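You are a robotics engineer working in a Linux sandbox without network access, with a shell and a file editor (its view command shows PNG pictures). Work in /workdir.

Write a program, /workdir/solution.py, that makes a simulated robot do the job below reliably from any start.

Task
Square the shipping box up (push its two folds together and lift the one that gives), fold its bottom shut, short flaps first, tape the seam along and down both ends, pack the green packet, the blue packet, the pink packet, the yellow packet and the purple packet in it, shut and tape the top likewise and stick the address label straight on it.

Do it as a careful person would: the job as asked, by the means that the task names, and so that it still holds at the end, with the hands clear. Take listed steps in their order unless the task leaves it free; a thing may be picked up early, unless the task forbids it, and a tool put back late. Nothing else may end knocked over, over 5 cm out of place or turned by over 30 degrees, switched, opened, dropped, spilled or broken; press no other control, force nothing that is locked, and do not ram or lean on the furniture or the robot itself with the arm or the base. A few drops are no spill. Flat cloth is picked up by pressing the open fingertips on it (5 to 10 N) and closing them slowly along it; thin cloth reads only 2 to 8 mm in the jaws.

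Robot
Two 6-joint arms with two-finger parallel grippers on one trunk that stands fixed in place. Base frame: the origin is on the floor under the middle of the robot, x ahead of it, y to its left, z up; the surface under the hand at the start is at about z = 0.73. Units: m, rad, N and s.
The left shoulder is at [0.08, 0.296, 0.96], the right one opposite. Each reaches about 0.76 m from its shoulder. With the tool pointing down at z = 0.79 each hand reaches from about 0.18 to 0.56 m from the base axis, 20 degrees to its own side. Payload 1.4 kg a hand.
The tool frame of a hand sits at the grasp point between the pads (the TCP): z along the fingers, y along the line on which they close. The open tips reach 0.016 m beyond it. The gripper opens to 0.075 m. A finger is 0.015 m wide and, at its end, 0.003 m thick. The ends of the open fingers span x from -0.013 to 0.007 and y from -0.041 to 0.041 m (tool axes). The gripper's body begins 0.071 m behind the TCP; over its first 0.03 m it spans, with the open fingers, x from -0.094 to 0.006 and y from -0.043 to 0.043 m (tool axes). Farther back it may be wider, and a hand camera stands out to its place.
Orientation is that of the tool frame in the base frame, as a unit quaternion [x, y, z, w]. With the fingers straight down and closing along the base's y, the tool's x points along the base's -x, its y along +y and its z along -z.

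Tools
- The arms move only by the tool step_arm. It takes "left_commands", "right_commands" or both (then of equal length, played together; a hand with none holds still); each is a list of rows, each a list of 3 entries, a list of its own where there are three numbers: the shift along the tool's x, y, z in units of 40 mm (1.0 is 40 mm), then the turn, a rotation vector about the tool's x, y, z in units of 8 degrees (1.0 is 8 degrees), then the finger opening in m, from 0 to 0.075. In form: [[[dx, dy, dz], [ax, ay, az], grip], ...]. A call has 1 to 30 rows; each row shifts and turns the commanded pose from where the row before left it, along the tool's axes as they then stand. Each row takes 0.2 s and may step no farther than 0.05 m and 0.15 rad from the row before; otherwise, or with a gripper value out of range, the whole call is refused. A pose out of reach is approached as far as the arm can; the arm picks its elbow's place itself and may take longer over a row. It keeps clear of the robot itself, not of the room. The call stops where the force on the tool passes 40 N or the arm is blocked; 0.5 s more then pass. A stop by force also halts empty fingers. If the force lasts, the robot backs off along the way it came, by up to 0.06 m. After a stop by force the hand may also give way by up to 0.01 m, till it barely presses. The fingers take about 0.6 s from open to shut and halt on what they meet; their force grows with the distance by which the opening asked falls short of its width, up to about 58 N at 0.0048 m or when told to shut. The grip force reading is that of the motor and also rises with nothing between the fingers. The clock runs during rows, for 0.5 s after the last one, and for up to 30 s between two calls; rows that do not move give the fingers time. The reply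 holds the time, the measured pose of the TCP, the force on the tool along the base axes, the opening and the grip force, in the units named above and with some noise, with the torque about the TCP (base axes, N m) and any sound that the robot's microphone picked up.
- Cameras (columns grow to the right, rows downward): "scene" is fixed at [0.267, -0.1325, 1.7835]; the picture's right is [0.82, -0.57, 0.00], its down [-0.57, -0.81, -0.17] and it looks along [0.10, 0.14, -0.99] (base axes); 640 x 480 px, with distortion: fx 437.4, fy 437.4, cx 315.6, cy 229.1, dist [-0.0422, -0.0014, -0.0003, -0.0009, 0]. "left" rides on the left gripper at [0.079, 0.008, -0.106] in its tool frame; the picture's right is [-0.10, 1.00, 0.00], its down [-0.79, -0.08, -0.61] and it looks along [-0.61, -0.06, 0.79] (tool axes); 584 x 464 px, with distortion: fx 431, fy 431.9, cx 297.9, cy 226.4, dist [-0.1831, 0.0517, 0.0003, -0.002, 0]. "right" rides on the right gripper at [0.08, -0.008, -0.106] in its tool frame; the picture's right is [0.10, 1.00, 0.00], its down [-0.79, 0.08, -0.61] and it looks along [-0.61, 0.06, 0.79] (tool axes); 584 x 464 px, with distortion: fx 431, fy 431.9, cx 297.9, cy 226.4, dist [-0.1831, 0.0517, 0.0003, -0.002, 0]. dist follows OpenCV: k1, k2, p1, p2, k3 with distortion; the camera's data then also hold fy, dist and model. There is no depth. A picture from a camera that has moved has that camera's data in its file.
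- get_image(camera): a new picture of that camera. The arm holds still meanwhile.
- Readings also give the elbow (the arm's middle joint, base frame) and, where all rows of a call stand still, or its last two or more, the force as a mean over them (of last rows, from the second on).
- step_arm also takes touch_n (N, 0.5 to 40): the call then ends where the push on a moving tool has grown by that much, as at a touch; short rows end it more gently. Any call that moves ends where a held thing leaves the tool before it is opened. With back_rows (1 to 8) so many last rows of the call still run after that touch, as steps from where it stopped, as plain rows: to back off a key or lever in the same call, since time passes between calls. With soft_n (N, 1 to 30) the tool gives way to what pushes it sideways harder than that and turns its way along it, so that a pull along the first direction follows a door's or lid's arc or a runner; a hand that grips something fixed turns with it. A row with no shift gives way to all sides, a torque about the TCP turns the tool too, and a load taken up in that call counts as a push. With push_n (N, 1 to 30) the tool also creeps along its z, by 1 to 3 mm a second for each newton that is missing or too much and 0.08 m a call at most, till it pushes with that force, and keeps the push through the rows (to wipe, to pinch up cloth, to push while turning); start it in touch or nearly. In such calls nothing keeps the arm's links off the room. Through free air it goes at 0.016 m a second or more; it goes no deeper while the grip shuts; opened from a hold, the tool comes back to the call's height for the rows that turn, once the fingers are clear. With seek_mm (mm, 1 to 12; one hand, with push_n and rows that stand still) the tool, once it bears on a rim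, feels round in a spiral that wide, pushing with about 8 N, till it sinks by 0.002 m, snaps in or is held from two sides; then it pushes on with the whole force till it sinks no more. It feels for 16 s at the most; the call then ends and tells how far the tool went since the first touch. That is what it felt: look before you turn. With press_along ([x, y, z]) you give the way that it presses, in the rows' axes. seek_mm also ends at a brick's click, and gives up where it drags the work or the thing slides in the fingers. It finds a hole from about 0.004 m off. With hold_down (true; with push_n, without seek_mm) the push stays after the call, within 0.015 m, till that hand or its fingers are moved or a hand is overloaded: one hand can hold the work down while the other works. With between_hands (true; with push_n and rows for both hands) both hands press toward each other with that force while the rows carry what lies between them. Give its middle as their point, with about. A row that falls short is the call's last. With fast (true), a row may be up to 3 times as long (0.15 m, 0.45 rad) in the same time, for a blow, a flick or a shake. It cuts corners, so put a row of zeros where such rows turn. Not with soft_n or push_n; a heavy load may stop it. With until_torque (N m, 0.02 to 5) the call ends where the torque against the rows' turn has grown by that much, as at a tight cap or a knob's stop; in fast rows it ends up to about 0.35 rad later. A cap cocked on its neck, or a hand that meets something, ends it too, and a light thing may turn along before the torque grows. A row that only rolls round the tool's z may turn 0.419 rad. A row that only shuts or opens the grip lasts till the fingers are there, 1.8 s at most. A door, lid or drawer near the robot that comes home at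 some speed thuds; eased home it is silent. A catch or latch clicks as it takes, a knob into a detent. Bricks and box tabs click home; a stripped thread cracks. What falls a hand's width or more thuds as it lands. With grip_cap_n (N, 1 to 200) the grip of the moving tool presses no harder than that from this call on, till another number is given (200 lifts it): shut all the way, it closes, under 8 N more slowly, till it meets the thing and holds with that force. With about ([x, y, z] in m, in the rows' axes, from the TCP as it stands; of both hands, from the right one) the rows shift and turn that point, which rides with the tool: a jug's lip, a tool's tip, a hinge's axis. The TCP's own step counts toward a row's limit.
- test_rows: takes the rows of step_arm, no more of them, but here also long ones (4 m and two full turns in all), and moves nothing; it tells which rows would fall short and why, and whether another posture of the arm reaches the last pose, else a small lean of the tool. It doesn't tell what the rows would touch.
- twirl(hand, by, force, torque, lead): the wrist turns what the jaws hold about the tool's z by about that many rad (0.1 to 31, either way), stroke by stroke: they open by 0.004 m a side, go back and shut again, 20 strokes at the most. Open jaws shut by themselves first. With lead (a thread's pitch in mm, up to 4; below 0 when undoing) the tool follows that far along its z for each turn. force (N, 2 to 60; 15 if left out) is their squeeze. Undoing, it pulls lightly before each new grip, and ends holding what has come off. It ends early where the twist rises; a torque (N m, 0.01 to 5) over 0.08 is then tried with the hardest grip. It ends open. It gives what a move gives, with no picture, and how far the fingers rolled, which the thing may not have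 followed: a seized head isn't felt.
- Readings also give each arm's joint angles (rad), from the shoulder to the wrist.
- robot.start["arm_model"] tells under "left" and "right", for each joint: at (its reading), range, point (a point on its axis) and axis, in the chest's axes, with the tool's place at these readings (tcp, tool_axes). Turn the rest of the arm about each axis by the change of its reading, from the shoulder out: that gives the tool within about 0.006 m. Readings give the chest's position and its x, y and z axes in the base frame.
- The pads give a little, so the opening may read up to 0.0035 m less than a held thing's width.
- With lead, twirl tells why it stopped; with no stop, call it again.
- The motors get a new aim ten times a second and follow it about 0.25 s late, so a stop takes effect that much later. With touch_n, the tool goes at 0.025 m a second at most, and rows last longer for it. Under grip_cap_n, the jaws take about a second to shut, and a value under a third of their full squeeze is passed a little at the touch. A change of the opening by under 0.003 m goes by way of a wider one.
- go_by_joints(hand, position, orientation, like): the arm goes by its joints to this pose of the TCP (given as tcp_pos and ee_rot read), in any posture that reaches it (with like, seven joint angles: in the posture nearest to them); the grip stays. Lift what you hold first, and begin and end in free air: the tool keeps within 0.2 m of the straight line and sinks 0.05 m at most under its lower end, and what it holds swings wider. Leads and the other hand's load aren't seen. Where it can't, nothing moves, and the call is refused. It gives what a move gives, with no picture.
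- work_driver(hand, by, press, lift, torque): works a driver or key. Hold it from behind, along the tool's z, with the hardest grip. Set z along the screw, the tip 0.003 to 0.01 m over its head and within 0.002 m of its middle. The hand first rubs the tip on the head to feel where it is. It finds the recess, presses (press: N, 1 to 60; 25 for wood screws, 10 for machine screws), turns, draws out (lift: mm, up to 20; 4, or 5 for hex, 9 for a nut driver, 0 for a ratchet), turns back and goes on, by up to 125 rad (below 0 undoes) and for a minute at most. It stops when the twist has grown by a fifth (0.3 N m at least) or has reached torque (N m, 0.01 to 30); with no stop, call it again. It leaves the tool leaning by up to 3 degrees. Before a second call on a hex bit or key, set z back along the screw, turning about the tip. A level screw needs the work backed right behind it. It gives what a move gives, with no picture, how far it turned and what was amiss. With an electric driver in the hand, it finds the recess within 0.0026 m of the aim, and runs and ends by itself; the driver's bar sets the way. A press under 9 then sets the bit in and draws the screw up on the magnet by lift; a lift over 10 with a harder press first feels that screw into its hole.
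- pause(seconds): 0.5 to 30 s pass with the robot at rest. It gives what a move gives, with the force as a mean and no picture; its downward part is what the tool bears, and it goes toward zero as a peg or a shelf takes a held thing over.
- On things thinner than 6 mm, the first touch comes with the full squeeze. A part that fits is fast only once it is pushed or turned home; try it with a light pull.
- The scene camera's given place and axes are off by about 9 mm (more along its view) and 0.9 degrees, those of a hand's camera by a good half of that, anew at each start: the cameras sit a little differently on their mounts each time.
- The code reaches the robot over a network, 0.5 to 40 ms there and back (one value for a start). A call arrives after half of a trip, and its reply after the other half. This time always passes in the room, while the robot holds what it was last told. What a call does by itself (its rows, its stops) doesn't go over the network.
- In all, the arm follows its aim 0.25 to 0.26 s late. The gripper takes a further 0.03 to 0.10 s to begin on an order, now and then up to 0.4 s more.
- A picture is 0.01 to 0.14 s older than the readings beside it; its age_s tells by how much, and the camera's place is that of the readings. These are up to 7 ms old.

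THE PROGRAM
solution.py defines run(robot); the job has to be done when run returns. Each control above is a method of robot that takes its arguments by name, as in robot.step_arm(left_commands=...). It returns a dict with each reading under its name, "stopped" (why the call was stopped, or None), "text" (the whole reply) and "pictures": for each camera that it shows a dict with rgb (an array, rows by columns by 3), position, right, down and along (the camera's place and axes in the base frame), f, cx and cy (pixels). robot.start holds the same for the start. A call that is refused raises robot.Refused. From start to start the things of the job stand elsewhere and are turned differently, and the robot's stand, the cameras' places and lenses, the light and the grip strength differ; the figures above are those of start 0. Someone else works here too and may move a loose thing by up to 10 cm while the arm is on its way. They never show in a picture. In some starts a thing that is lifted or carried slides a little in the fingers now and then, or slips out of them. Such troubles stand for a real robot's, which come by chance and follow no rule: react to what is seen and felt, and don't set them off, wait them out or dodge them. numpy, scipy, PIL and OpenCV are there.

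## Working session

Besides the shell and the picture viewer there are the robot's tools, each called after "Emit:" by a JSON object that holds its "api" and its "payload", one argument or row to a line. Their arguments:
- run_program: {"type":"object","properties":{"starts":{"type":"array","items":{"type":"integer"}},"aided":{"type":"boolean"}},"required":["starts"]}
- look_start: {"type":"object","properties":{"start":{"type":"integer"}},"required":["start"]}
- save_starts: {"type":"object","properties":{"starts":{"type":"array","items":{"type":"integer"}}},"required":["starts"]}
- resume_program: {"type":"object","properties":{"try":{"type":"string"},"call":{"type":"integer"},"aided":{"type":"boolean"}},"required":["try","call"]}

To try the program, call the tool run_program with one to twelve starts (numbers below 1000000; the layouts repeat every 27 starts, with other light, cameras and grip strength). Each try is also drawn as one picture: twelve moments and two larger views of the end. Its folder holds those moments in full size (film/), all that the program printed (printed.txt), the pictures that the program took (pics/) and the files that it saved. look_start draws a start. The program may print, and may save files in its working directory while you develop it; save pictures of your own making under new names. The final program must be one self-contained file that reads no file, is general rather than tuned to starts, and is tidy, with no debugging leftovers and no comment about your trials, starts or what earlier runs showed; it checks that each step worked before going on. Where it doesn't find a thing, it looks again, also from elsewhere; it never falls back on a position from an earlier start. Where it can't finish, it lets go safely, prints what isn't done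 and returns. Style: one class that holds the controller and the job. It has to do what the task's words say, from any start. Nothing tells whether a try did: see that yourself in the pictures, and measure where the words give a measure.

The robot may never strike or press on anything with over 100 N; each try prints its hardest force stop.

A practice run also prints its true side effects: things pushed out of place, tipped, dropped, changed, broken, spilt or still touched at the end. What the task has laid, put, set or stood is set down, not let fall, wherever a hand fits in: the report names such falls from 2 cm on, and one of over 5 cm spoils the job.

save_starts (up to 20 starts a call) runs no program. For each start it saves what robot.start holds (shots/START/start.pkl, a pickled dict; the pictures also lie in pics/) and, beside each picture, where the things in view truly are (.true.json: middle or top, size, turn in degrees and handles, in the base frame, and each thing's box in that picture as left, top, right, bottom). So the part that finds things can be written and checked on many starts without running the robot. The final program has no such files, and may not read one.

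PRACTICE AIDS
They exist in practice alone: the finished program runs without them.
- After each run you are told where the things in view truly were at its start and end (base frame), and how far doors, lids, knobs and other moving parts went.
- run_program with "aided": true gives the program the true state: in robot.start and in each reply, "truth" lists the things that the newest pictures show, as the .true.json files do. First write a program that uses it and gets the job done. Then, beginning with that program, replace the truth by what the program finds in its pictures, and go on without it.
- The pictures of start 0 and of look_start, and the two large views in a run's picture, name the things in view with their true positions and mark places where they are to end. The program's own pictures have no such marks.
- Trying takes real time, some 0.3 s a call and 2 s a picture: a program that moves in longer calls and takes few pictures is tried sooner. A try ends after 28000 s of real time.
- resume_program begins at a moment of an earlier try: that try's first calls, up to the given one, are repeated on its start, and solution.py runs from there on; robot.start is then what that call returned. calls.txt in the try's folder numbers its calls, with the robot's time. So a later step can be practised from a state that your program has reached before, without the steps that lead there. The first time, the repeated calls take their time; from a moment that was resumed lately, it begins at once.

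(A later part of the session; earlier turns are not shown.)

```bash
cd /workdir && cat src/70_pack.py
```

```text
    # ---------------------------------------------------------------- packing

    def shaft(self, but=()):
        """Everything solid, with the upright flaps made thick, so that no part of a hand is taken to pass outside them."""
        flaps = [self.upper_flap(self.box, index) for index in SHORT + LONG]
        return stack(self.solids(but=but)
                     + [(centre + rot[:, 2] * 0.015, rot, half + [0.003, 0, 0.015]) for centre, rot, half in flaps])

    def plan_pick(self, name, hand, pose, most_lean, tries=100):
        """The best grasp across a packet's width, as upright as may be."""
        (centre, rot), (_, width, height) = pose, PACKETS[name]

        def route(spin, lean, off, side):
            tool = rot @ about(Z, spin + off) @ leaning(lean, side)
            point = centre + Z * (height / 2 - BITE) + tool[:, 2] * [0.008, 0.008, 0]
            return [touch(point + Z * up, tool, width + 0.022) for up in (0.045, 0.0)]

        scenes = [(self.shaft if self.in_box(name) else self.blocks)(but=[name])] * 2
        return max((self.choose(hand, partial(route, spin), [-35, -18, -12], [most_lean, 18, 12], scenes, first=[0, 0, 0],
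                                tries=tries, cost=np.array([0.003, 0.005, 0.01])) for spin in (0, 180)),
                   key=lambda choice: choice.score)

    def plan_place(self, name, hand, held=0.0):
        """A way down into the box for a packet that was grasped with the fingers leaning by so much, and on to any shove.

        It leads till the packet's lowest corner is on its slot, or as little above it as may be, and then lets it swivel flat.
        """
        (middle, frame), size, (*slot, turned) = self.seam(), np.array(PACKETS[name]), SLOTS[name]
        tips, scenes = np.array([0.008 * np.sin(np.radians(held)), 0, size[2] / 2 - BITE]), [self.shaft(PACKETS)] * 20
        corners = (CORNERS * size / 2 - tips) @ leaning(held, 0) + Z * 0.015

        def judge(spin, floor, lean, side, yaw, across, hover, first_lean, first_side, last_side, *entry):
            lying, unturned = frame @ about(Z, spin + turned + yaw), frame @ about(Z, spin)
            tool, first, last = (rot @ about(X, s) @ leaning(a, 0) for rot, a, s in (
                (lying, lean, side), (lying, first_lean, first_side), (unturned, lean, last_side)))
            corner = np.sign([held - lean, -side, -1]) * size / 2
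            foot = self.inside(*np.add(slot, [0, across, hover + size[2] / 2])) + lying @ corner
            down, flat = (foot + lying @ about(X, side) @ about(Y, tilt) @ (tips - corner) for tilt in (held - lean, 0))
            shift = frame[:, 0] * ((flat - down) @ frame[:, 0]) * 0.6  # keeps the hand in the middle between the short flaps
            over, twist = middle + frame @ [*entry, FLAP + 0.07], turn_of(first.T @ tool)
            way_in = [touch(over + (down + shift - over) * share, first @ turn(twist * min(1.0, 1.5 * share)), size[1] + 0.008)
                      for share in ENTRY]
            points = np.array([way.place + corners @ way.rot.T - middle for way in way_in]) @ frame
            gaps = np.maximum(([LENGTH / 2, WIDTH / 2] - np.abs(points[..., :2])).min(-1), points[..., 2] - FLAP)
            room = (gaps.min(1) / np.interp(ENTRY, [0.25, 0.5, 0.78, 1], [BERTH, 0.01, 0.005, 0.002])).min()
            press = -Z * np.interp(abs(held - lean), [10, 35], [0, 4]) * (1 - hover / 0.02)
            swivel = [touch(point, tool, size[1] + 0.008, press) for point in (flat + shift, flat)]
            shove = [touch(self.inside(0, *step[:2]), last, step[2]) for step in SHOVES.get(name, ())]
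            score, route, path = self.rate(hand, way_in + swivel + shove, scenes, None, np.inf if room < floor else floor)
            return min(score, room), route, path

        most, index = np.array([48, 28, 8, 0.008, 0.014, 48, 40, 12, 0.06, 0.04]), np.arange(10)
        cost = np.array([0.002, 0.003, 0.005, 10, 5, 0.0005, 0.0005, 0.004, 0.3, 0.3])

        def search(spin):
            return spin, self.best_of(partial(judge, spin), -most * (index != 4), most, 0 * most, 800, cost=cost)

        spin, plan = max(map(search, (0, 180)), key=lambda found: found[1].score)
        for _ in range(3):
            if -0.3 < plan.score < 0.35:
                plan = max(plan, search(spin)[1], key=lambda plan: plan.score)
        return plan

    def drag(self, name, worth):
        """Press on a thing, on its roll if it is the gun, and draw it to where its pose is worth most.

        A packet that stands on its side or its end tips over when it is drawn. Returns whether there was a way to better it.
        """
        (centre, rot), scene, firm = self.things[name], self.blocks(but=[name]), self.blocks(but=[name, *PACKETS])
        (middle, _, half), standing = SOLIDS[name][name == "gun"], rot[2, 2] < 0.5
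        outline = self.edge_points(placed(SOLIDS[name], centre, rot), 0.02)[0] * [1, 1, 0] + Z * (TABLE + 0.02)

        def way_of(shift, bow):
            """The shift so far at some share of the way, which may bow to one side."""
            return lambda share: shift * share + cross(Z, unit(shift)) * bow * min(share, 1 - share) * 2

        def toll(way):
            """Brushing other packets costs something; hitting the rest, or leaving the known part of the table, is ruled out."""
            points = [outline + way(share) for share in np.linspace(0, 1, 9)]
            gaps, firm_gaps = ([self.gaps(there, blocks).min() for there in points] for blocks in (scene, firm))
            wanted = min(0.012, gaps[0] - 0.001)
            astray = np.any(way(1)[:2] < np.minimum([self.edge + 0.05, self.rim] - centre[:2], 0))
            if astray or min(gaps[-1], min(firm_gaps) + 0.007) < wanted:
                return np.inf
            return np.linalg.norm(way(0.5)) * 2 + 0.6 * (min(gaps) < wanted) + 0.3 * (way(1)[0] > 0.05)

        def route(square, way, u, v, spin, yaw, lean, last_lean):
            ahead, press = unit(way(0.5)), -Z * (9.0 if name == "gun" else 3.5)
            top = centre + (Z * (centre[2] - TABLE) if standing else rot @ (middle + [u, v, half[2]]) - ahead * 0.007)
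            draw = press + ahead * 5 * (name == "gun")
            if max(lean, last_lean) > 42:  # a finger that lies low grips only with its flat or its edge, and not always with both
                spin = square * round(spin / square)
            steps = ((0, 0.025, 0 * Z), (0, 0.003, 0 * Z), (0, 0.001, press), (0.5, 0.001, draw), (1, 0.001, draw),
                     (1, 0.001, 0 * Z), (1, 0.025, 0 * Z))
            return [touch(top + way(share) + Z * up,
                          about(Z, yaw) @ about(Y, 180 - lean - (last_lean - lean) * share) @ about(Z, spin),
                          0.0, push) for share, up, push in steps]

        shifts = [rot[:, 2] * length for length in (0.055, -0.055)] if standing else [
            about(Z, yaw) @ X * length for length in (0.04, 0.08, 0.12, 0.17, 0.22) for yaw in range(0, 360, 20)]
        bows = (0, 0.07, -0.07) if name in PACKETS and not standing else (0,)
        ways = [min((way_of(shift, bow) for bow in bows if abs(bow) < 0.5 * np.linalg.norm(shift)), key=toll) for shift in shifts]
        rated = [(min(worth((centre + way(1), rot)), 1.0), way) for way in ways if toll(way) < np.inf]
        plans, least = [], -np.inf if standing else min(worth((centre, rot)) + 0.2, 0)
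        best = sorted(((value - toll(way), way) for value, way in rated if value > least), key=lambda pair: -pair[0])[:12]
        for square in ((90, 30), (180, 90, 30))[self.misses[name] % 2]:
            for (gain, way), hand in product(best, self.free_hands()):
                ahead, (u, v, _) = heading(centre - ARM_ROOT * [1, SIDE[hand], 1]), np.multiply(half, [0.45, 0.2, 0])
                plan = self.choose(hand, partial(route, square, way), [-u, -v, -180, ahead - 60, 0, 0],
                                   [u, v, 180, ahead + 60, 65, 65],
                                   tries=500, first=[0, 0, 0, ahead, 20, 20], cost=np.array([4, 8, 0, 0, 0.003, 0.003]))
                if plan.score > -0.25:  # with its costs set aside, such a plan still has room
                    merit = min(plan.score, 0.6) + 0.3 * gain - 0.02 * max(plan.values[4] - 38, 0)
                    plans.append((merit, hand, plan._replace(score=plan.score + 0.25), way))
                if hand == self.free_hands()[-1] and any(plan.score > 0.85 for _, _, plan, _ in plans):
                    break
            if plans:
                break
        else:
            return False
        _, hand, plan, way = max(plans, key=lambda plan: plan[0])
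        self.approach(name, **{hand: plan})
        self.things[name] = (centre + way(1), rot)
        self.drags[name] += 1
        self.move(0.025, **{hand: plan.route[1:3]})
        self.move(0.06, **{hand: plan.route[3:]})
        self.take_stock(name)
        self.misses[name] += np.linalg.norm(self.things[name][0] - centre) < 0.012
        return True

    def relay(self, name, worth):
        """Take a packet with whichever hand can, and lay it where its pose is worth enough. Returns whether that was done."""
        (centre, rot), scenes = self.things[name], [self.blocks(but=[name])] * 2
        picks = {hand: self.plan_pick(name, hand, (centre, rot), 52) for hand in HANDS}

        def pose(x, y, turned):
            return np.array([x, y, centre[2]]), about(Z, turned) @ rot

        def judge(hand, floor, *values):
            score, route, path = self.rate(hand, self.carried(picks[hand].route, (centre, rot), pose(*values)), scenes,
                                           None, floor)
            score = min(score, self.clearance(placed(SOLIDS[name], *pose(*values)), [name]))
            return (min(score, worth(pose(*values))) if score > floor else score), route, path

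        for hand in sorted((hand for hand in HANDS if picks[hand].score > 0.45), key=lambda hand: -picks[hand].score):
            plan = self.best_of(partial(judge, hand), [self.edge + 0.06, self.rim, -120], [0.62, 0.45, 120],
                                [*centre[:2], 0], 400, 0.85)
            if plan.score > 0.6:
                self.park(OTHER[hand])
                self.grasp(name, hand, picks[hand])
                self.set_down(hand, plan.route + plan.route[-1:] * 2)
                self.things[name] = pose(*plan.values)
                self.move(0.08, **{hand: plan.route[0]})
                self.take_stock(name)
                return True
        return False

    def draw_past_box(self, name, worth):
        """Draw a packet that the box hems in to where it is worth most, with the box aside meanwhile."""
        box = self.box

        def worth_later(pose):
            with self.supposing(box):
                return worth(pose)

        aside = max((0.1, 0.08, 0.06), key=lambda shift: min(self.box_room(self.slid(*box.centre[:2] + [0, shift], 0)), 0.5))
        self.steer(*box.centre[:2] + [0, aside], 0)
        drags = self.drags[name]
        for _ in range(4):
            if worth_later(self.things[name]) > 0.5 or not self.drag(name, worth_later):
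                break
        self.steer(*box.centre[:2], heading((box.rot @ self.box.rot.T)[:, 0]))
        self.check(self.drags[name] > drags, "the %s is out of reach" % NAMES[name])

    def grasp(self, name, hand, pick):
        """Grasp a packet and lift it."""
        self.approach(name, **{hand: pick})
        self.move(0.06, **{hand: pick.route[1]})
        self.fingers(3, dict(grip_cap_n=22), **{hand: 0.0})
        self.check(abs(self.state[hand + "_finger_gap"] - PACKETS[name][1]) < 0.008, "the fingers have missed the " + NAMES[name])
        (centre, rot), (tcp, tool) = self.things[name], self.pose(hand)
        corners = np.array([(u, v, w) for u in (-1, 0, 1) for v in (-1, 1) for w in (-1, 1)]) * PACKETS[name] / 2 @ rot.T + centre
        self.holding[hand], self.way_back = name, pick.route + pick.route[-1:] * 2
        self.cargo[hand] = np.c_[(corners - tcp) @ tool, np.full((len(corners), 2), [0.016, 0.0])]
        self.move(0.08, **{hand: pick.route[0]._replace(opening=0.0)})
        self.check(self.state[hand + "_finger_gap"] > 0.015, "the %s has slipped out of the fingers" % NAMES[name])

    def set_down(self, hand, route):
        """Set a packet down along a route, holding it loosely on the last two stretches. If the hand catches, it goes back up."""
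        self.travel(hand, self.posture(hand, *route[0][:2]), speed=0.15)
        way_in, done = [way._replace(opening=0.0) for way in route], 0
        for end, speed, most in ((len(route) // 2 - 1, 0.09, 0.016), (len(route) - 4, 0.06, 0.014),
                                 (len(route) - 2, 0.04, 0.024)):
            if end > done:
                self.move(speed, **{hand: way_in[done:end]})
                done = end
            self.check(self.state[hand + "_finger_gap"] > 0.015, "a packet has slipped out of the fingers")
            if np.linalg.norm(self.pose(hand)[0] - self.target(hand)[0]) > most:
                self.move(0.06, **{hand: way_in[max(done - 2, 0)::-1]})
                raise Setback("the %s hand catches on its way down" % hand)
        with suppress(Slipped):  # it may slide down the last bit
            self.move(0.04, 1, dict(grip_cap_n=2), **{hand: way_in[-3:]})
        self.let_go(hand)
        self.resync()
        self.move(0.1, 2, dict(grip_cap_n=200), **{hand: route[-1]._replace(push=np.zeros(3))})

    def in_box(self, name):
        return np.all(np.abs((self.things[name][0] - self.box.centre) @ self.box.rot)[:2] < (LENGTH / 2, WIDTH / 2))

    def pack_room(self):
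        """How well the box stands for packing: across the robot's front, where both hands reach down into it."""
        off = np.abs(np.subtract([*self.box.centre[:2], heading(self.seam()[1][:, 0])], PACKING)) / [0.03, 0.06, 4]
        return min(1.5 - 0.5 * off.max(), (self.box.centre[0] - self.edge - 0.06) / BERTH)

    def slot(self, name):
        """The pose that a packet is to have in the box."""
        along, across, height, turned = SLOTS[name]
        across = np.sign(across) * ((WIDTH - PACKETS[name][1]) / 2 - 0.002) if name in SHOVES else across
        return self.inside(along, across, height + PACKETS[name][2] / 2), self.seam()[1] @ about(Z, turned)

    def choose_pick(self, name):
        """The hand that best takes a packet into the box, its grasp and its way in.

        A packet that is grasped with the fingers leaning far needs more room in the box and lands less exactly, so one that
        lies awkwardly is first laid elsewhere or drawn nearer.
        """
        places = {hand: self.plan_place(name, hand).score for hand in HANDS}
        if max(places.values()) < 0.2 and not self.in_box(name):
            self.steer(*PACKING[:2], PACKING[2] - heading(self.seam()[1][:, 0]))
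            places = {hand: self.plan_place(name, hand).score for hand in HANDS}
        hands = [hand for hand in HANDS if places[hand] > np.clip(max(places.values()) - 0.05, 0.05, 0.27)]
        self.check(hands, "there is no way into the box for the " + NAMES[name])

        def worth(pose, lean=None):
            score = max(self.plan_pick(name, hand, pose, lean or most_lean, 24).score for hand in hands)
            return score if score > 0 else -15 * np.linalg.norm(pose[0][:2] - [0.5, 0.05])

        limit, relays = 52, 0
        for count in range(8):
            if self.things[name][1][2, 2] < 0.5:
                tipped = self.drag(name, lambda pose: -np.linalg.norm(pose[0][:2] - [0.4, 0]))
                self.check(tipped, "the %s is out of reach" % NAMES[name])
                continue
            most_lean = min(limit, 36) if name in SHOVES and not self.drags[name] else limit
            final = count > 5 or self.in_box(name)
            picks = {hand: self.plan_pick(name, hand, self.things[name], most_lean) for hand in hands}
            hand = max(hands, key=lambda hand: (picks[hand].score > 0.5, picks[hand].score + places[hand]))
            if picks[hand].score < 0.5 and not final:
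                if relays < 2 and self.relay(name, partial(worth, lean=8)):
                    relays += 1
                    continue
                if self.drag(name, worth):
                    continue
                if picks[hand].score < 0.15:
                    self.draw_past_box(name, worth)
                    continue
            place = self.plan_place(name, hand, picks[hand].values[0])
            if place.score > min(0.25, places[hand] - 0.12) or final:
                return hand, picks[hand], place
            limit = max(picks[hand].values[0] - 18, 0)
        raise Setback("the %s doesn't lie flat" % NAMES[name])

    def fetch(self, name, hand, pick, place):
        """Carry a packet into its slot."""
        self.check(place.score > self.least_room, "there is no way into the box for the " + NAMES[name])
        self.park(OTHER[hand])
        self.grasp(name, hand, pick)
        self.travel(hand, place.path[0], speed=0.15)
        self.aim_anew("box", hand, [place])
        way_in, shove = place.route[:len(ENTRY) + 2], place.route[len(ENTRY) + 2:]
        brushed, self.brushed = self.brushed, True
        self.set_down(hand, way_in)
        self.things[name] = self.slot(name)
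        self.lost.discard(name)
        if shove:
            self.move(0.08, 2, **{hand: [way_in[6], shove[0]]})
            self.move(0.05, 2, **{hand: shove[1:-1]})
        self.move(0.11, **{hand: (shove[-1:] or way_in[7:5:-1]) + way_in[5::-1]})
        self.brushed = brushed
        self.park(hand)

    def pack(self, name):
        """See a packet into the box. The flaps may hide it there; then it counts as packed if it isn't anywhere else."""
        self.take_stock()
        if not self.packed and not self.in_box(name):
            self.bring_box([0.32, 0.05, 68], [0.41, 0.2, 80], PACKING, self.pack_room, self.plan_short)
        if name in self.lost:
            with suppress(Setback):
                self.take_stock(name)
            self.check(name not in self.lost or self.in_box(name), "the %s isn't in sight" % NAMES[name])
        centre, rot = self.things[name]
        if not self.in_box(name):
            self.fetch(name, *self.choose_pick(name))
        elif np.linalg.norm(centre - self.slot(name)[0]) > 0.02 and name not in self.lost and rot[2, 2] > 0.5:
            hand, pick, place = self.choose_pick(name)
            if pick.score > 0.2 and place.score > 0:
                self.fetch(name, hand, pick, place)
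        self.take_stock()
        self.lost.add(name)
        self.follow(name, [self.look("scene")], 0.0)
        self.lost.discard(name)
        self.check(self.in_box(name), "the %s isn't in the box" % NAMES[name])
        centre, rot = self.things.pop(name)
        self.packed[name] = (self.box.rot.T @ (centre - self.box.centre), self.box.rot.T @ rot)
```

```bash
cd /workdir && python3 dev/mont.py 2 1.0 runs/065_start208/pics/000_scene.png runs/065_start208/pics/002_scene.png && cat src/35_see.py && ls runs/065_start208/pics | wc -l
```

```text
    # ---------------------------------------------------------------- finding outlines

    @staticmethod
    def sample(image, pixels):
        pixels = pixels.astype(np.float32)
        return cv2.remap(image, pixels[..., 0], pixels[..., 1], cv2.INTER_LINEAR)

    def plan(self, view, image, height):
        """An image of a view as it falls on a level plane."""
        return self.sample(image, self.project(view, np.stack(np.broadcast_arrays(PLAN_X[:, None], PLAN_Y, height), -1)))

    @staticmethod
    def colours(view):
        """For each pixel the logarithms of red and of blue over green, and of blue."""
        if "colours" not in view:
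            logs = np.log(cv2.GaussianBlur(view["rgb"].astype(np.float32), (0, 0), 0.7) + 5)
            view["colours"] = np.dstack([logs[..., ::2] - logs[..., 1:2], logs[..., 2]])
        return view["colours"]

    def table_grey(self, views):
        """The commonest greyish colour on the table in a camera's views."""
        middle = (np.abs(PLAN_X - 0.5) < 0.22)[:, None] & (np.abs(PLAN_Y - 0.17) < 0.42)
        seen = np.vstack([self.plan(view, self.colours(view), TABLE)[middle & (self.plan(view, view["clear"], TABLE) == 255)]
                          for view in views])
        grey = np.array([0.05, -0.02])
        for radius in (0.15, 0.1, 0.06, 0.04):
            grey = np.median(seen[np.linalg.norm(seen[:, :2] - grey[:2], axis=1) < radius], 0)
        return grey.astype(np.float32)

    def likeness(self, view, name):
        """How much each pixel looks like a thing, from 0 to 1."""
        colours = self.colours(view) - self.grey[view["name"]]
        if name == "label":
            return np.clip(0.35 + colours[..., 2] / 0.8, 0, 1)
        size = np.hypot(*HUES[name])
        u, v = np.float32(HUES[name] / size)
        along, off = colours[..., 0] * u + colours[..., 1] * v, np.abs(colours[..., 0] * v - colours[..., 1] * u)
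        return np.float32(np.clip(1.5 * along / size - 0.5, 0, 1) * np.clip(2 - off / (0.02 + 0.17 * np.abs(along)), 0, 1))

    @staticmethod
    def cover(view, blocks, height):
        """The cells of a plan that blocks cover in a view."""
        cells, eye = np.zeros((len(PLAN_X), len(PLAN_Y)), np.uint8), view["place"]
        for centre, rot, half in blocks:
            corners = centre + (CORNERS * half) @ rot.T - eye
            flat = eye + corners * (height - eye[2]) / np.minimum(corners[:, 2:], -0.01)
            polygon = np.round((flat[:, 1::-1] - [PLAN_Y[0], PLAN_X[0]]) / CELL * 8).astype(np.int32)
            cv2.fillConvexPoly(cells, cv2.convexHull(polygon), 1, shift=3)
        return cells

    def in_sight(self, view, hiders, height):
        """The cells of a plan that neither the robot nor anything higher hides."""
        higher = [block for block in hiders if block[0][2] + np.abs(block[1][2]) @ block[2] > height + 0.01]
        return np.float32((self.plan(view, view["clear"], height) == 255) & (self.cover(view, higher, height) == 0))

    def search(self, name, view, shape, guess, turns, reach, hiders):
        """Where near a guess (x, y, yaw) a shape best covers the thing's colour: the score, the share in sight and the place."""
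        height = np.mean([centre[2] for centre, _, _ in shape(*guess)])
        known = self.in_sight(view, hiders, height)
        seen = self.plan(view, self.likeness(view, name), height) * known
        for turns, reach, doubt in ((turns, reach + CELL, 0.0), (np.arange(-9, 10, 3), 0.03, 0.004))[:1 + bool(reach)]:
            found = []
            near = (np.hypot(PLAN_X[:, None] - guess[0], PLAN_Y - guess[1]) <= reach).astype(np.uint8)
            row, column = int((guess[0] - PLAN_X[0]) / CELL), int((guess[1] - PLAN_Y[0]) / CELL)
            for turned in turns:
                inside = self.cover(view, shape(guess[0], guess[1], guess[2] + turned), height)
                ring = cv2.dilate(inside, np.ones((7, 7), np.uint8)) - inside
                ring[row, column] |= 1 - inside[row, column]
                left, top, width, depth = cv2.boundingRect(inside + ring)
                window = np.s_[top:top + depth, left:left + width]
                total = partial(cv2.filter2D, ddepth=-1, anchor=(column - left, row - top), borderType=cv2.BORDER_CONSTANT)
                scores = (total(seen - 0.35 * known, kernel=np.float32(inside[window]))
                          - total(seen, kernel=np.float32(ring[window])))
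                _, score, _, (k, i) = cv2.minMaxLoc(scores, near)
                found.append((score / (0.65 * inside.sum() + 1) - doubt * abs(turned),
                              (guess[0] + (i - row) * CELL, guess[1] + (k - column) * CELL, guess[2] + turned)))
            score, guess = max(found)
        inside = self.cover(view, shape(*guess), height)
        return score, (known * inside).sum() / max(inside.sum(), 1), np.array(guess)

    @staticmethod
    def first_hit(eye, points, blocks):
        """How far along the way from the eye to each point the nearest block begins; infinite where there is none."""
        centres, rots, halves = blocks
        start, way = (eye - centres)[:, None] @ rots, (points - eye) @ rots + 1e-12
        ends = np.array([(sign * halves[:, None] - start) / way for sign in (1, -1)])
        enter, leave = ends.min(0).max(-1), ends.max(0).min(-1)
        return np.where((enter < leave) & (leave > 0), enter, np.inf).min(0)

    @staticmethod
    def edge_points(blocks, spacing=0.007):
        """Points along the edges of blocks, and the edges' directions."""
        points, directions = [], []
        for centre, rot, half in blocks:
            for axis in range(3):
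                count = int(2 * half[axis] / spacing + 0.5)
                shares = np.eye(3)[axis] * ((2 * np.arange(count) + 1) / max(count, 1))[:, None]
                points.append(centre + ((CORNERS[CORNERS[:, axis] < 0, None] + shares) * half).reshape(-1, 3) @ rot.T)
                directions.append(np.tile(rot[:, axis], (4 * count, 1)))
        return np.vstack(points), np.vstack(directions)

    def find_edges(self, name, view, points, directions, blocks, hiders, reach):
        """Of the points on the outline in a view: their indices, the outward directions, and how far out the true edge lies."""
        eye, sides = view["place"], cross(directions, points - view["place"])
        sides /= np.linalg.norm(sides, axis=1)[:, None]
        covered = [np.isfinite(self.first_hit(eye, points + sides * offset, blocks)) for offset in (-0.0002, 0.0002)]
        sides *= np.where(covered[0], 1, -1)[:, None]
        index = np.flatnonzero(covered[0] != covered[1])
        step = np.linalg.norm(points.mean(0) - eye) / self.lens[view["name"]][0][0, 0] / 2
        offsets = step * np.arange(-int(reach / step) - 7, int(reach / step) + 8)
        if len(index):
            index = index[np.isinf(self.first_hit(eye, points[index] + sides[index] * 0.004, blocks))]
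        if len(index):
            pixels = self.project(view, points[index, None] + sides[index, None] * offsets[::4, None])
            clear = (self.sample(view["clear"], pixels) == 255).all(1)
            index = index[clear & (self.first_hit(eye, points[index], hiders) > 0.99)]
        if not len(index):
            return index, sides[index], np.zeros(0), np.zeros(0)
        pixels = self.project(view, points[index, None] + sides[index, None] * offsets[:, None])
        sums = np.cumsum(self.sample(self.likeness(view, name), pixels), 1)
        within = (sums[:, 5:-5] - sums[:, :-10]) / 5
        drop = np.maximum(within - (sums[:, 10:] - sums[:, 5:-5]) / 5, 0)
        rgb = self.sample(view["rgb"].astype(np.float32), pixels)
        slope = np.linalg.norm(rgb[:, 7:-3] - rgb[:, 4:-6], axis=2)
        merit = (drop + 0.1 * within) * slope * np.exp(-0.5 * (offsets[5:-5] / reach) ** 2)
        best, rows = np.clip(merit.argmax(1), 1, merit.shape[1] - 2), np.arange(len(index))
        before, peak, after = (slope[rows, best + k] for k in (-1, 0, 1))
        nudge = np.clip((after - before) / np.maximum(2 * (2 * peak - before - after), 1e-3), -1, 1)
        weights = np.maximum(np.clip(4 * drop[rows, best] - 0.6, 0, 1), 0.5 * within[rows, best] * (peak > 25))
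        return index, sides[index], offsets[best + 5] + step * (0.5 + nudge), weights

    def fit(self, name, views, shape, guess, spread, hiders):
        """Adjust the values of a shape till its outline lies on the thing's edges. Returns them and the share that does."""
        values, spread = np.array(guess, float), np.array(spread, float)
        for reach in (0.016, 0.011, 0.007, 0.005, 0.004):
            blocks = shape(*values)
            points, directions = self.edge_points(blocks)
            moves = np.stack([self.edge_points(shape(*values + step))[0] - points for step in np.diag(spread) / 100], -1) * 100
            index, sides, offsets, weights = (np.concatenate(part) for part in zip(
                *[self.find_edges(name, view, points, directions, stack(blocks), stack(hiders), reach) for view in views]))
            jac, step = np.einsum("ni,nik->nk", sides, moves[index]), np.zeros(len(values))
            for scale in np.array([1.0, 0.6, 0.4, 0.3, 0.3]) * reach:
                trust = weights / (1 + ((offsets - jac @ step) / scale) ** 2) ** 2 / 0.003 ** 2
                step = np.linalg.solve(jac.T * trust @ jac + np.eye(len(step)),
                                       jac.T * trust @ offsets + (guess - values) / spread)
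            values = values + step * spread
        return values, (weights * (np.abs(offsets - jac @ step) < 0.0025)).sum() / max(len(index), 20)
272
```

View /workdir/v/m.png

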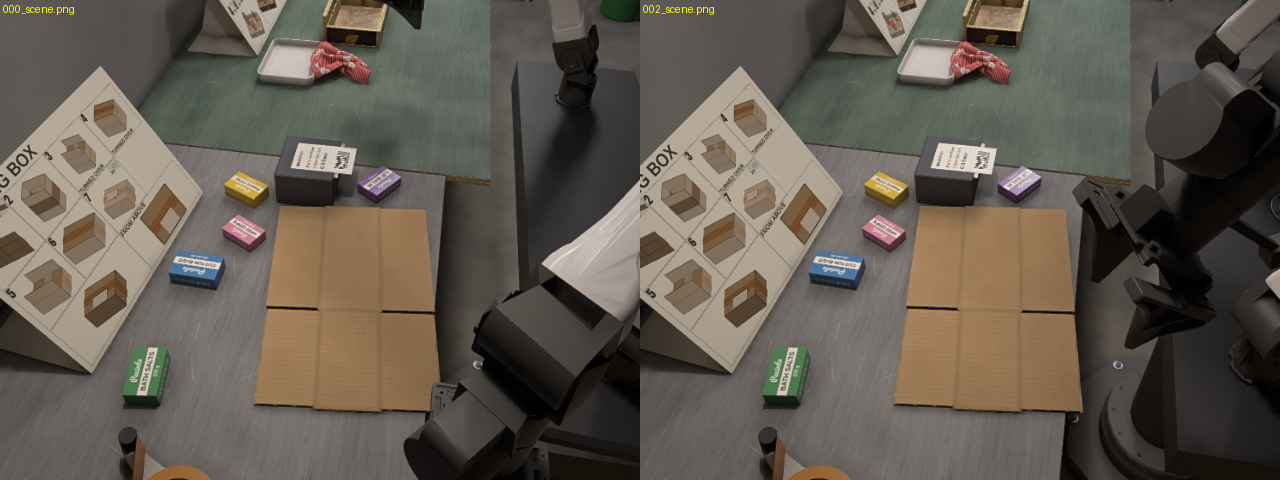

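```bash
cd /workdir && cat dev/harness.py && cat dev/mk.py && cat dev/e42.py && cat dev/recs.py && for s in 201 209 210; do echo == $s; cat runs/065_start$s/printed.txt; done
```

```text
# ======================= development harness =======================
import pickle, time, base64, zlib, traceback, copy, sys
np.set_printoptions(precision=3,suppress=True,linewidth=200)
DEV=[]; DRY=False
TN=dict(green='green packet',blue='blue packet',pink='pink packet',yellow='yellow packet',purple='purple packet',label='address label',gun='red tape gun')
WALLS=('left','right','front','back')
def plain(v):
    if isinstance(v,(Box,Way,Choice)): return (type(v).__name__,)+tuple(plain(x) for x in v)
    if isinstance(v,list): return [plain(x) for x in v]
    return copy.deepcopy(v)
def unplain(v):
    if isinstance(v,tuple) and len(v) and isinstance(v[0],str) and v[0] in('Box','Way','Choice'): return globals()[v[0]](*[unplain(x) for x in v[1:]])
    if isinstance(v,list): return [unplain(x) for x in v]
    return v
def kabsch(A,B):
    a,b=A.mean(0),B.mean(0); U,_,Vt=np.linalg.svd((B-b).T@(A-a)); R=U@np.diag([1,1,np.linalg.det(U@Vt)])@Vt; return R,b-R@a
def fit_truth(T,last=None):
    sk=[t['now'] if k!='back wall' else 180-t['now'] for k,t in T.items() if k.endswith(' wall')]
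    sk=np.mean(sk) if sk else last.skew
    fl=np.zeros((2,4)) if last is None else last.flaps.copy()
    for e,en in enumerate(('bottom','top')):
        for i,w in enumerate(WALLS):
            if f'{w} {en} flap' in T: fl[e,i]=T[f'{w} {en} flap']['now']
    P=BoxPacker.panels(Box(np.zeros(3),np.eye(3),sk,fl)); A=[];B=[]
    for i,w in enumerate(WALLS):
        k='shipping box' if w=='front' else w+' wall'
        if k in T: A.append(P[i][0]); B.append(T[k]['centre'])
        for e,en in enumerate(('bottom','top')):
            t=T.get(f'{w} {en} flap')
            if t: c,R,h=P[4+4*e+i]; A+=[c,c-R[:,1]*h[1]]; B+=[t['centre'],t['pivot']]
    R,t=kabsch(np.array(A),np.array(B))
    return Box(t,R,sk,fl)
class Spy:
    def __init__(s,robot,dev): s.r=robot; s.start=robot.start; s.Refused=robot.Refused; s.dev=dev
    def __getattr__(s,name):
        def call(**kw):
            r=getattr(s.r,name)(**kw); s.dev.heard(name,kw,r); return r
        return call
class Dev(BoxPacker):
    SKIP=('trail','robot','state','records','out','T','cpu','random')
    def __init__(s,robot,saved=None):
        DEV[:]=[s]; s.records=[]; s.out=open('log.txt','w'); s.T={}; s.calls=0; s.K=None; s.tbox=None; s.done=0; s.cpu=time.process_time(); s.summary=[]
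        if saved and 'calls' in saved:
            s.robot=Spy(robot,s); s.random=np.random.default_rng(0); s.state=robot.start if 'left_tcp_pos' in robot.start else saved['state']
        else: BoxPacker.__init__(s,Spy(robot,s))
        s.__dict__.update({k:unplain(v) for k,v in (saved or {}).items() if k not in s.SKIP})
        s.resumed=s.done; s.done=0; s.see(robot.start); s.__dict__.setdefault('rim',-0.22); s.__dict__.setdefault('brushed',False); s.__dict__.setdefault('least_room',0.0); s.drags=Counter(s.__dict__.get('drags') or {}); s.misses=Counter(s.__dict__.get('misses') or {})
    def snapshot(s,skip=()): return {k:plain(v) for k,v in s.__dict__.items() if k not in s.SKIP+skip}
    def see(s,r):
        for t in r.get('truth') or []: s.T[t['name'].replace('shipping box ','')]=dict(t,call=s.calls)
    def say(s,*a): print('#%d'%s.calls,*a,file=s.out,flush=True)
    def heard(s,name,kw,r):
        s.calls+=1; s.see(r)
        s.records.append(dict(n=s.calls,name=name,kw=kw,reply={k:v for k,v in r.items() if k!='pictures'},snap=None if DRY else s.snapshot(('lens','cargo','way_back','summary'))))
        if 'left_tcp_pos' in r and name!='test_rows':
            s.state=r; o='%.1f'%r['clock']
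            if DRY or kw.get('seconds')==0.5: return
            for h in HANDS:
                if h+'_commands' in kw or kw.get('hand')==h:
                    p,R=s.pose(h); g,G=s.target(h)
                    o+=' |%s %s e%s %.1fd F%s g%.1f/%.0f'%(h[0],p.round(3),((p-g)*1000).round(0),np.degrees(np.linalg.norm(turn_of(R@G.T))),s.effort(h).round(0),r[h+'_finger_gap']*1000,r[h+'_finger_force'])
            extra=[l for l in r['text'].split('\n') if not l.startswith(('clock','left_','right_','chest','left joints','right joints','stops so far'))]
            f=sys._getframe(2); names=[]
            while f and len(names)<2:
                if f.f_code.co_name not in('send','move','swing','move_both','fingers','call','wrapped','roll_tape','resync','cut_tape'): names.append(f.f_code.co_name)
                f=f.f_back
            s.say(' ',names[0],o,r['stopped'] or '',' '.join(extra))
            if s.K and 'travel' not in names: s.truths(names[0])
    def look(s,name):
        v=BoxPacker.look(s,name)
        cv2.imwrite('v%04d_%s.png'%(s.calls,name),v['rgb'][:,:,::-1])
        s.records[-1]['view']={k:x for k,x in v.items() if k not in('rgb','clear')}; v['n']=s.calls
        return v
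    def true_box(s):
        T={k:t for k,t in s.T.items() if t['call']==s.calls}
        if sum('flap' in k for k in T)<2: return None
        b=fit_truth(T,s.tbox); s.tbox=b; K,t=s.K
        return b._replace(centre=K.T@(b.centre-t),rot=K.T@b.rot)
    def true_thing(s,name):
        t=s.T.get(TN[name]); K,sh=s.K
        return t and t['call']==s.calls and (K.T@(np.array(t['centre'])-sh),t['yaw']-heading(K[:,0]),t['tilt'])
    def truths(s,where):
        b=s.true_box(); o=''
        if b:
            o='box %s d%s rot%s skew %.0f %s'%(b.centre.round(3),((b.centre-s.box.centre)*1000).round(0),np.degrees(turn_of(b.rot@s.box.rot.T)).round(0),b.skew,' '.join('%.0f'%a for a in b.flaps[s.upper_end()]))
        for h,n in s.holding.items():
            t=n and s.true_thing(n)
            if t and n=='gun':
                c,G=s.gun_pose(); o+=' gun slip %s'%((t[0]-c)@G*1000).round(0)
                if where=='tape_seam': o+=' roller %s'%(s.roller()*1000).round(0)
            elif t: p,R=s.pose(h); o+=' %s in hand %s yaw %.0f tilt %.0f'%(n,((t[0]-p)@R*1000).round(0),t[1],t[2])
        if where in('set_down','shove','fetch','stick_label','take_stock'):
            for n in (*PACKETS,'label'):
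                t=s.true_thing(n)
                if t and b and np.all(np.abs((t[0]-b.centre)@b.rot)[:2]<(0.13,0.1)) and (n=='label' or where!='stick_label'):
                    F=s.seam()[1]; o+=' %s%s %.0f/%.0f'%(n[:2],((t[0]-np.r_[b.centre[:2],FLOOR])@F*1000).round(0),(t[1]-heading(F[:,0])+90)%180-90,t[2])
        if o: s.say('      T',o)
    def mark(s,name):
        d=s.snapshot(); d['state']={k:v for k,v in s.state.items() if k!='pictures'}
        pickle.dump(d,open('ck_%s.pkl'%name,'wb'))
    def attempt(s,title,step):
        if s.done<s.resumed: s.done+=1; return True
        if s.done>=STOP: raise KeyboardInterrupt
        s.mark('%02d'%s.done); s.say('STEP',s.done,title,'t=%.0f cpu=%.0f'%(s.state['clock'],time.process_time()-s.cpu))
        def run():
            try: step()
            except Setback as e:
                s.say('SETBACK',e,' < '.join(f.name for f in traceback.extract_tb(e.__traceback__)[::-1] if f.name not in('wrapped','check','run')))
                if DRY: raise KeyboardInterrupt
                raise
            except Exception:
                s.say('SETBACK CRASH',traceback.format_exc())
                if DRY: raise KeyboardInterrupt
                raise
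        ok=BoxPacker.attempt(s,title,run); s.done+=1
        if not DRY: pickle.dump(s.records,open('rec.pkl','wb'))
        return ok
    def get_bearings(s):
        BoxPacker.get_bearings(s)
        s.say('edge %.3f'%s.edge,'leaflet',(s.fixed[len(FIXED)][0]-s.fixed[len(FIXED)][1]@[0,0,0.17]),'box',s.box.centre,'%.0f'%(heading(s.box.rot[:,0])-90),{k:v[0][:2].round(2).tolist() for k,v in s.things.items()})
        N=[k for k in s.things if TN[k] in s.T]
        if len(N)>3:
            A=np.array([s.things[k][0] for k in N]); B=np.array([s.T[TN[k]]['centre'] for k in N]); A[:,2]=B[:,2]=0
            s.K=kabsch(np.vstack([A,A+Z]),np.vstack([B,B+Z])); s.say('frame yaw %.1f'%heading(s.K[0][:,0]),'errors',(np.linalg.norm(A@s.K[0].T+s.K[1]-B,axis=1)*1000).round(1))
    def locate(s,name,views,expected,reach,searched=None):
        f=BoxPacker.locate(s,name,views,expected,reach,searched)
        if name=='box' or len(views)>1 or reach>0.02 or f.seen>0.25 and (not f.sure or np.linalg.norm(f.pose[0]-expected[0])>0.005):
            e=''
            if s.K and name!='box':
                t=s.true_thing(name)
                if t: e='err %s %.0f'%(((f.pose[0]-t[0])*1000).round(0),(heading(f.pose[1][:,0])-t[1]+45)%90-45)
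            elif s.K:
                b=s.true_box()
                if b: e='err %s rot%s skew %.0f/%.0f'%(((f.pose[0]-b.centre)*1000).round(0),np.degrees(turn_of(f.pose.rot@b.rot.T)).round(0),f.pose.skew,b.skew)
            s.say('    see',name,len(views),reach,'SURE' if f.sure else 'no','merit %.2f seen %.2f'%f[1:3],'off',((f.pose[0]-expected[0])*1000).round(0),e)
        return f
    def take_stock(s,name='box',closely=False):
        BoxPacker.take_stock(s,name,closely)
        if s.K: s.truths('take_stock')
    def approach(s,name,**c):
        s.say('APPROACH',sys._getframe(1).f_code.co_name,name,*['%s %.2f %s'%(h,x.score,'' if x.values is None else x.values.round(2)) for h,x in c.items()])
        s.summary.append((sys._getframe(1).f_code.co_name,min(x.score for x in c.values())))
        BoxPacker.approach(s,name,**c)
    def find_spot(s,*a):
        t=time.process_time(); r=BoxPacker.find_spot(s,*a); s.say('SPOT',sys._getframe(1).f_code.co_name,'%.2f'%r[0],r[1],'room %.2f'%a[0](*r[1]),{h:round(float(c.score),2) for h,c in r[2].items()},'%.1fs'%(time.process_time()-t))
        s.summary.append(('spot',r[0])); return r
    def recover(s,keep_hold=False):
        s.say('RECOVER',keep_hold,bool(s.hold_down))
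        try: BoxPacker.recover(s,keep_hold)
        except Exception as e:
            s.say('SETBACK in recover',e if isinstance(e,Setback) else traceback.format_exc()); raise
    def aim_tape(s):
        BoxPacker.aim_tape(s); s.say('VEER',s.veer,'room %.2f'%s.tape_room()); s.summary.append(('tape',s.tape_room()))
    def sight_gun(s,tol):
        h=s.gun_hold; r=BoxPacker.sight_gun(s,tol); o=''; t=s.K and s.T.get('red tape gun')
        if t and t['call']==s.calls:
            K,sh=s.K; c=K.T@(np.array(t['centre'])-sh); C,G=s.gun_pose(); u=(K.T@(np.array(t['handles'][0])-sh)-c)@G; piv=np.arctan2(-u[2],-u[0])
            o='true piv %.1f roller off %s'%(np.degrees(piv),(((c-C)@G+[0,0,0.139*piv])*1000).round(0))
        s.say('SIGHT shift %.1f turned %.1f'%(r*1000,np.degrees(turn_of(s.gun_hold[1]@h[1].T))[1]),o); return r
    def plan_place(s,name,hand,held=0.0):
        r=BoxPacker.plan_place(s,name,hand,held); s.say('PLACE',name,hand,'held %.0f'%held,'%.2f'%r.score,r.values.round(3))
        if held: s.summary.append(('place',r.score))
        return r
    def drag(s,name,worth):
        a=s.things[name][0]; r=BoxPacker.drag(s,name,worth); s.say('DRAGGED',r,name,a[:2],s.things[name][0][:2]); return r
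    def relay(s,name,worth):
        a=s.things[name]; t=time.process_time(); r=BoxPacker.relay(s,name,worth); s.say('RELAYED',r,name,a[0][:2],'%.0f'%heading(a[1][:,0]),s.things[name][0][:2],'%.0f'%heading(s.things[name][1][:,0]),'%.0fs'%(time.process_time()-t)); return r
    def bend(s,hand,pair):
        r=BoxPacker.bend(s,hand,pair); s.say('    bend',hand,'%.0f'%r); return r
def run(robot):
    saved=pickle.loads(zlib.decompress(base64.b64decode(SAVED))) if SAVED else None
    if saved and 'calls' not in saved: saved=saved.get(tuple(np.round(robot.start['pictures']['scene']['position'],3)))
    d=Dev(robot,saved)
    try: main(d)
    except KeyboardInterrupt: pass
    except Exception: print(traceback.format_exc()[-700:]); d.say(traceback.format_exc())
    finally:
        d.say('END t=%.0f cpu=%.0f'%(d.state['clock'],time.process_time()-d.cpu)); d.mark('end'); pickle.dump(d.records,open('rec.pkl','wb'))
STOP=99
def main(d): d.work()
#!/usr/bin/env python3
"""mk.py [exp.py] [runs/X/ck_NN.pkl | runs/X@call] [stop=N] | final"""
import sys,glob,pickle,base64,zlib
src=''.join(open(f).read() for f in sorted(glob.glob('/workdir/src/*.py')))
saved=''; extra=''
for a in sys.argv[1:]:
    if a.endswith('.py'): extra+=open(a).read()
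    elif a.startswith('stop='): extra+='\nSTOP=%s\n'%a[5:]
    elif a!='final':
        if '@' in a:
            R,n=a.split('@'); n=int(n); d=pickle.load(open(R+'/ck_end.pkl','rb')); rec=[r for r in pickle.load(open(R+'/rec.pkl','rb')) if r['n']<=n]
            d.update(rec[-1]['snap']); d['state']=[x for x in rec if 'left_tcp_pos' in x['reply']][-1]['reply']
        else: d=pickle.load(open(a,'rb'))
        saved=base64.b64encode(zlib.compress(pickle.dumps(d))).decode(); print('resume at call',d['calls'])
if 'final' not in sys.argv: src=src.split('\n\ndef run(robot)')[0]+open('/workdir/dev/harness.py').read()+extra+'\nSAVED=%r\n'%saved
compile(src,'s','exec'); open('/workdir/solution.py','w').write(src)

_heard=Dev.heard
def heard(s,name,kw,r):
    _heard(s,name,kw,r)
    if r.get('clock',0)>1650 and not DRY: raise KeyboardInterrupt
Dev.heard=heard
import sys,glob,pickle,os
os.environ['OMP_NUM_THREADS']=os.environ['OPENBLAS_NUM_THREADS']='1'
exec(compile(''.join(open(f).read() for f in sorted(glob.glob('/workdir/src/*.py')))+open('/workdir/dev/harness.py').read(),'sol','exec'))
DRY=True
class Stub:
    Refused=ValueError
    start=pickle.load(open('/workdir/shots/0/start.pkl','rb'))
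def records(R): return pickle.load(open(R+'/rec.pkl','rb'))
def at(R,n,rec=None):
    "a Dev as it stood after call n of a run"
    rec=[r for r in rec or records(R) if r['n']<=n]; cwd=os.getcwd(); os.chdir('/tmp'); d=Dev(Stub()); os.chdir(cwd); d.out=sys.stdout
    S=pickle.load(open(R+'/ck_end.pkl','rb')); S.update(rec[-1]['snap'])
    d.__dict__.update({k:unplain(v) for k,v in S.items() if k not in d.SKIP}); d.state=[x for x in rec if 'left_tcp_pos' in x['reply']][-1]['reply']
    d.cargo={h:np.zeros((0,5)) for h in HANDS}
    if d.holding['left']=='gun': d.hold_gun(*d.gun_hold)
    for r in rec[-3:]: d.calls=r['n']; d.see(r['reply'])
    return d
def view(R,n,d,rec=None):
    r=[r for r in rec or records(R) if r['n']==n][0]; v=dict(r['view']); v['rgb']=np.ascontiguousarray(cv2.imread('%s/v%04d_%s.png'%(R,n,v['name']))[:,:,::-1]); v['clear']=d.clear_of_robot(v); return v
def show_fit(b,name,view,blocks,hiders,s=2,reach=0.005,pad=25):
    pts,dirs=b.edge_points(blocks); i,sd,off,w=b.find_edges(name,view,pts,dirs,stack(blocks),stack(hiders),reach)
    im=(255*(view['rgb']/255)**0.7).astype('u1'); im[view['clear']==0]//=2; im=cv2.resize(im,None,fx=s,fy=s,interpolation=cv2.INTER_CUBIC)
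    for p,q,ww in zip(b.project(view,pts[i]),b.project(view,pts[i]+sd*off[:,None]),w):
        cv2.circle(im,tuple(((p+.5)*s).astype(int)),1,(0,0,255),-1); cv2.circle(im,tuple(((q+.5)*s).astype(int)),2,(255,int(255*ww),0),-1)
    P=b.project(view,pts); P=P[(P>-90).all(1)]
    if len(P):
        lo=np.maximum((P.min(0)-pad)*s,0).astype(int); hi=((P.max(0)+pad)*s).astype(int); im=im[lo[1]:hi[1],lo[0]:hi[0]]
    return im[:,:,::-1]
def sheet(ims,h=300,f='/workdir/v/m.png'):
    ims=[cv2.resize(i,None,fx=h/i.shape[0],fy=h/i.shape[0]) for i in ims if i.size]; cv2.imwrite(f,np.hstack(ims))
== 201
packing the green packet: the left hand catches on its way down
packing the purple packet: not where it was: purple
packing the purple packet: not where it was: purple
packing the purple packet: not where it was: purple
packing the purple packet: not where it was: purple
packing the purple packet: not where it was: purple
packing the purple packet: not where it was: purple
sealing the top: the short flaps don't go down
sealing the top: the short flaps don't go down
sealing the top: the short flaps don't go down
sealing the top: the short flaps don't go down
sealing the top: the short flaps don't go down
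sealing the top: the short flaps don't go down
sealing the top: not where it was: box
Not done: sealing the top, laying the tape gun down, sticking the label
== 209
packing the green packet: the left hand catches on its way down
packing the green packet: the left hand catches on its way down
packing the green packet: the left hand catches on its way down
packing the green packet: the left hand catches on its way down
packing the green packet: the left hand catches on its way down
packing the green packet: the left hand catches on its way down
packing the green packet: the left hand catches on its way down
Not done: packing the green packet, packing the blue packet, packing the pink packet, packing the yellow packet, packing the purple packet, sealing the top, laying the tape gun down, sticking the label
== 210
squaring the box: stopped in row 3 (right hand): the arm was blocked (hand on something outside); the commanded pose is now the measured one
squaring the box: stopped in row 3 (right hand): the arm was blocked; the commanded pose is now the measured one
squaring the box: stopped in row 3 (right hand): the arm was blocked; the commanded pose is now the measured one
squaring the box: stopped in row 3 (right hand): the arm was blocked; the commanded pose is now the measured one
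squaring the box: stopped in row 3 (right hand): the arm was blocked; the commanded pose is now the measured one
sealing the bottom: the tape has a gap
packing the blue packet: the fingers have missed the blue packet
packing the purple packet: the purple packet is out of reach
packing the purple packet: the purple packet is out of reach
packing the purple packet: the purple packet is out of reach
packing the purple packet: the purple packet is out of reach
packing the purple packet: the purple packet is out of reach
packing the purple packet: the purple packet is out of reach
packing the purple packet: the purple packet is out of reach
Not done: packing the purple packet, sealing the top, laying the tape gun down, sticking the label
```

View /workdir/runs/065_start209/film.png

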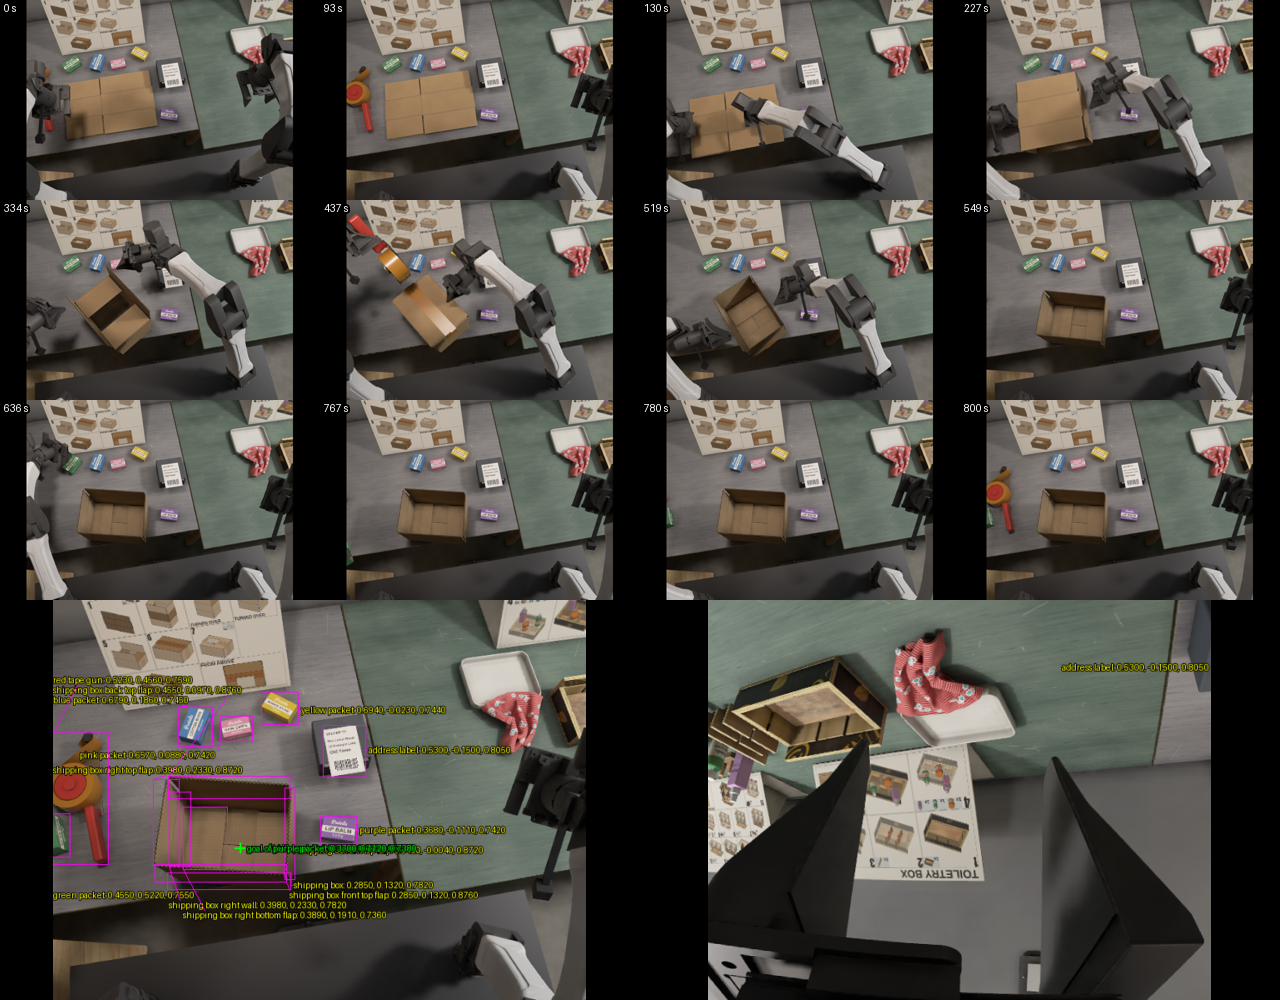

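```bash
cd /workdir && grep -n "" runs/065_start209/calls.txt | awk 'NR>1' | cut -c1-220 | sed -n '1,3p'; grep -n "" runs/065_start209/calls.txt | wc -l; awk '{print}' runs/065_start209/calls.txt | cut -c1-200 | sed -n '395,470p'; cat src/80_job.py
```

```text
2:2 2.1 s get_image
3:3 5.6 s step_arm
4:4 6.6 s pause
341

    # ---------------------------------------------------------------- the job

    def recover(self, keep_hold=False):
        """Take the strain off the arms, draw them back and clear them. The right hand may keep its hold on the flaps."""
        if not keep_hold or self.hold_down and np.linalg.norm(self.pose("right")[0] - self.hold_down.place) > 0.03:
            self.hold_down = None
        openings = {hand: 0.0 if self.holding[hand] else np.clip(self.state[hand + "_finger_gap"] + 0.008, 0.02, OPEN)
                    for hand in self.free_hands()}
        with suppress(Setback):
            self.send({hand: [(self.joints(hand), gap, np.zeros(6))] * 5 for hand, gap in openings.items()}, grip_cap_n=200)
        for hand, name in self.holding.items():
            if name in self.things and self.state[hand + "_finger_gap"] < 0.01:
                self.lose(hand)
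        for hand in self.free_hands():
            if np.abs(self.goal[hand] - PARK).max() > 0.1:
                with suppress(Setback):
                    self.back_off(hand)
        if self.springy and not self.hold_down:
            self.box, self.springy = self.with_flaps(LONG, SPRUNG), False
        self.clear_hands()

    def clear_hands(self):
        """Put down what the hands hold, and park them."""
        for hand in sorted(HANDS, key=lambda hand: self.holding[hand] is not None):
            if self.holding[hand] == "gun":
                self.lay_gun(*self.things["gun"])
            elif self.holding[hand] in PACKETS:
                self.set_down(hand, self.way_back)
            self.park(hand)

    def attempt(self, title, step):
        """Carry out a step; after a setback, recover and try it again. Returns whether it worked."""
        for count in range(TRIES):
            self.least_room = -0.05 * count
            try:
                if count:
                    self.recover(keep_hold=count != 4)
                step()
                return True
            except Exception as trouble:
                print("%s: %s" % (title, trouble))
        with suppress(Exception):
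            self.recover()
        return False

    def work(self):
        steps = [("finding the things", self.get_bearings),
                 ("squaring the box", self.stand_on_top),
                 ("sealing the bottom", self.seal),
                 ("laying the tape gun down", self.clear_hands),
                 ("turning the box over", self.turn_over),
                 *(("packing the " + NAMES[name], partial(self.pack, name)) for name in PACKETS),
                 ("sealing the top", self.seal),
                 ("laying the tape gun down", self.clear_hands),
                 ("sticking the label", self.label_box)]
        while steps and self.attempt(*steps[0]):
            del steps[0]
        if self.gun_home and not self.attempt("putting the gun back", self.return_gun):
            steps.append(("putting the gun back", None))
        self.attempt("clearing the hands", self.park)
        print("Not done: " + ", ".join(title for title, _ in steps) if steps else "The box is packed, taped and labelled.")


def run(robot):
    BoxPacker(robot).work()
```

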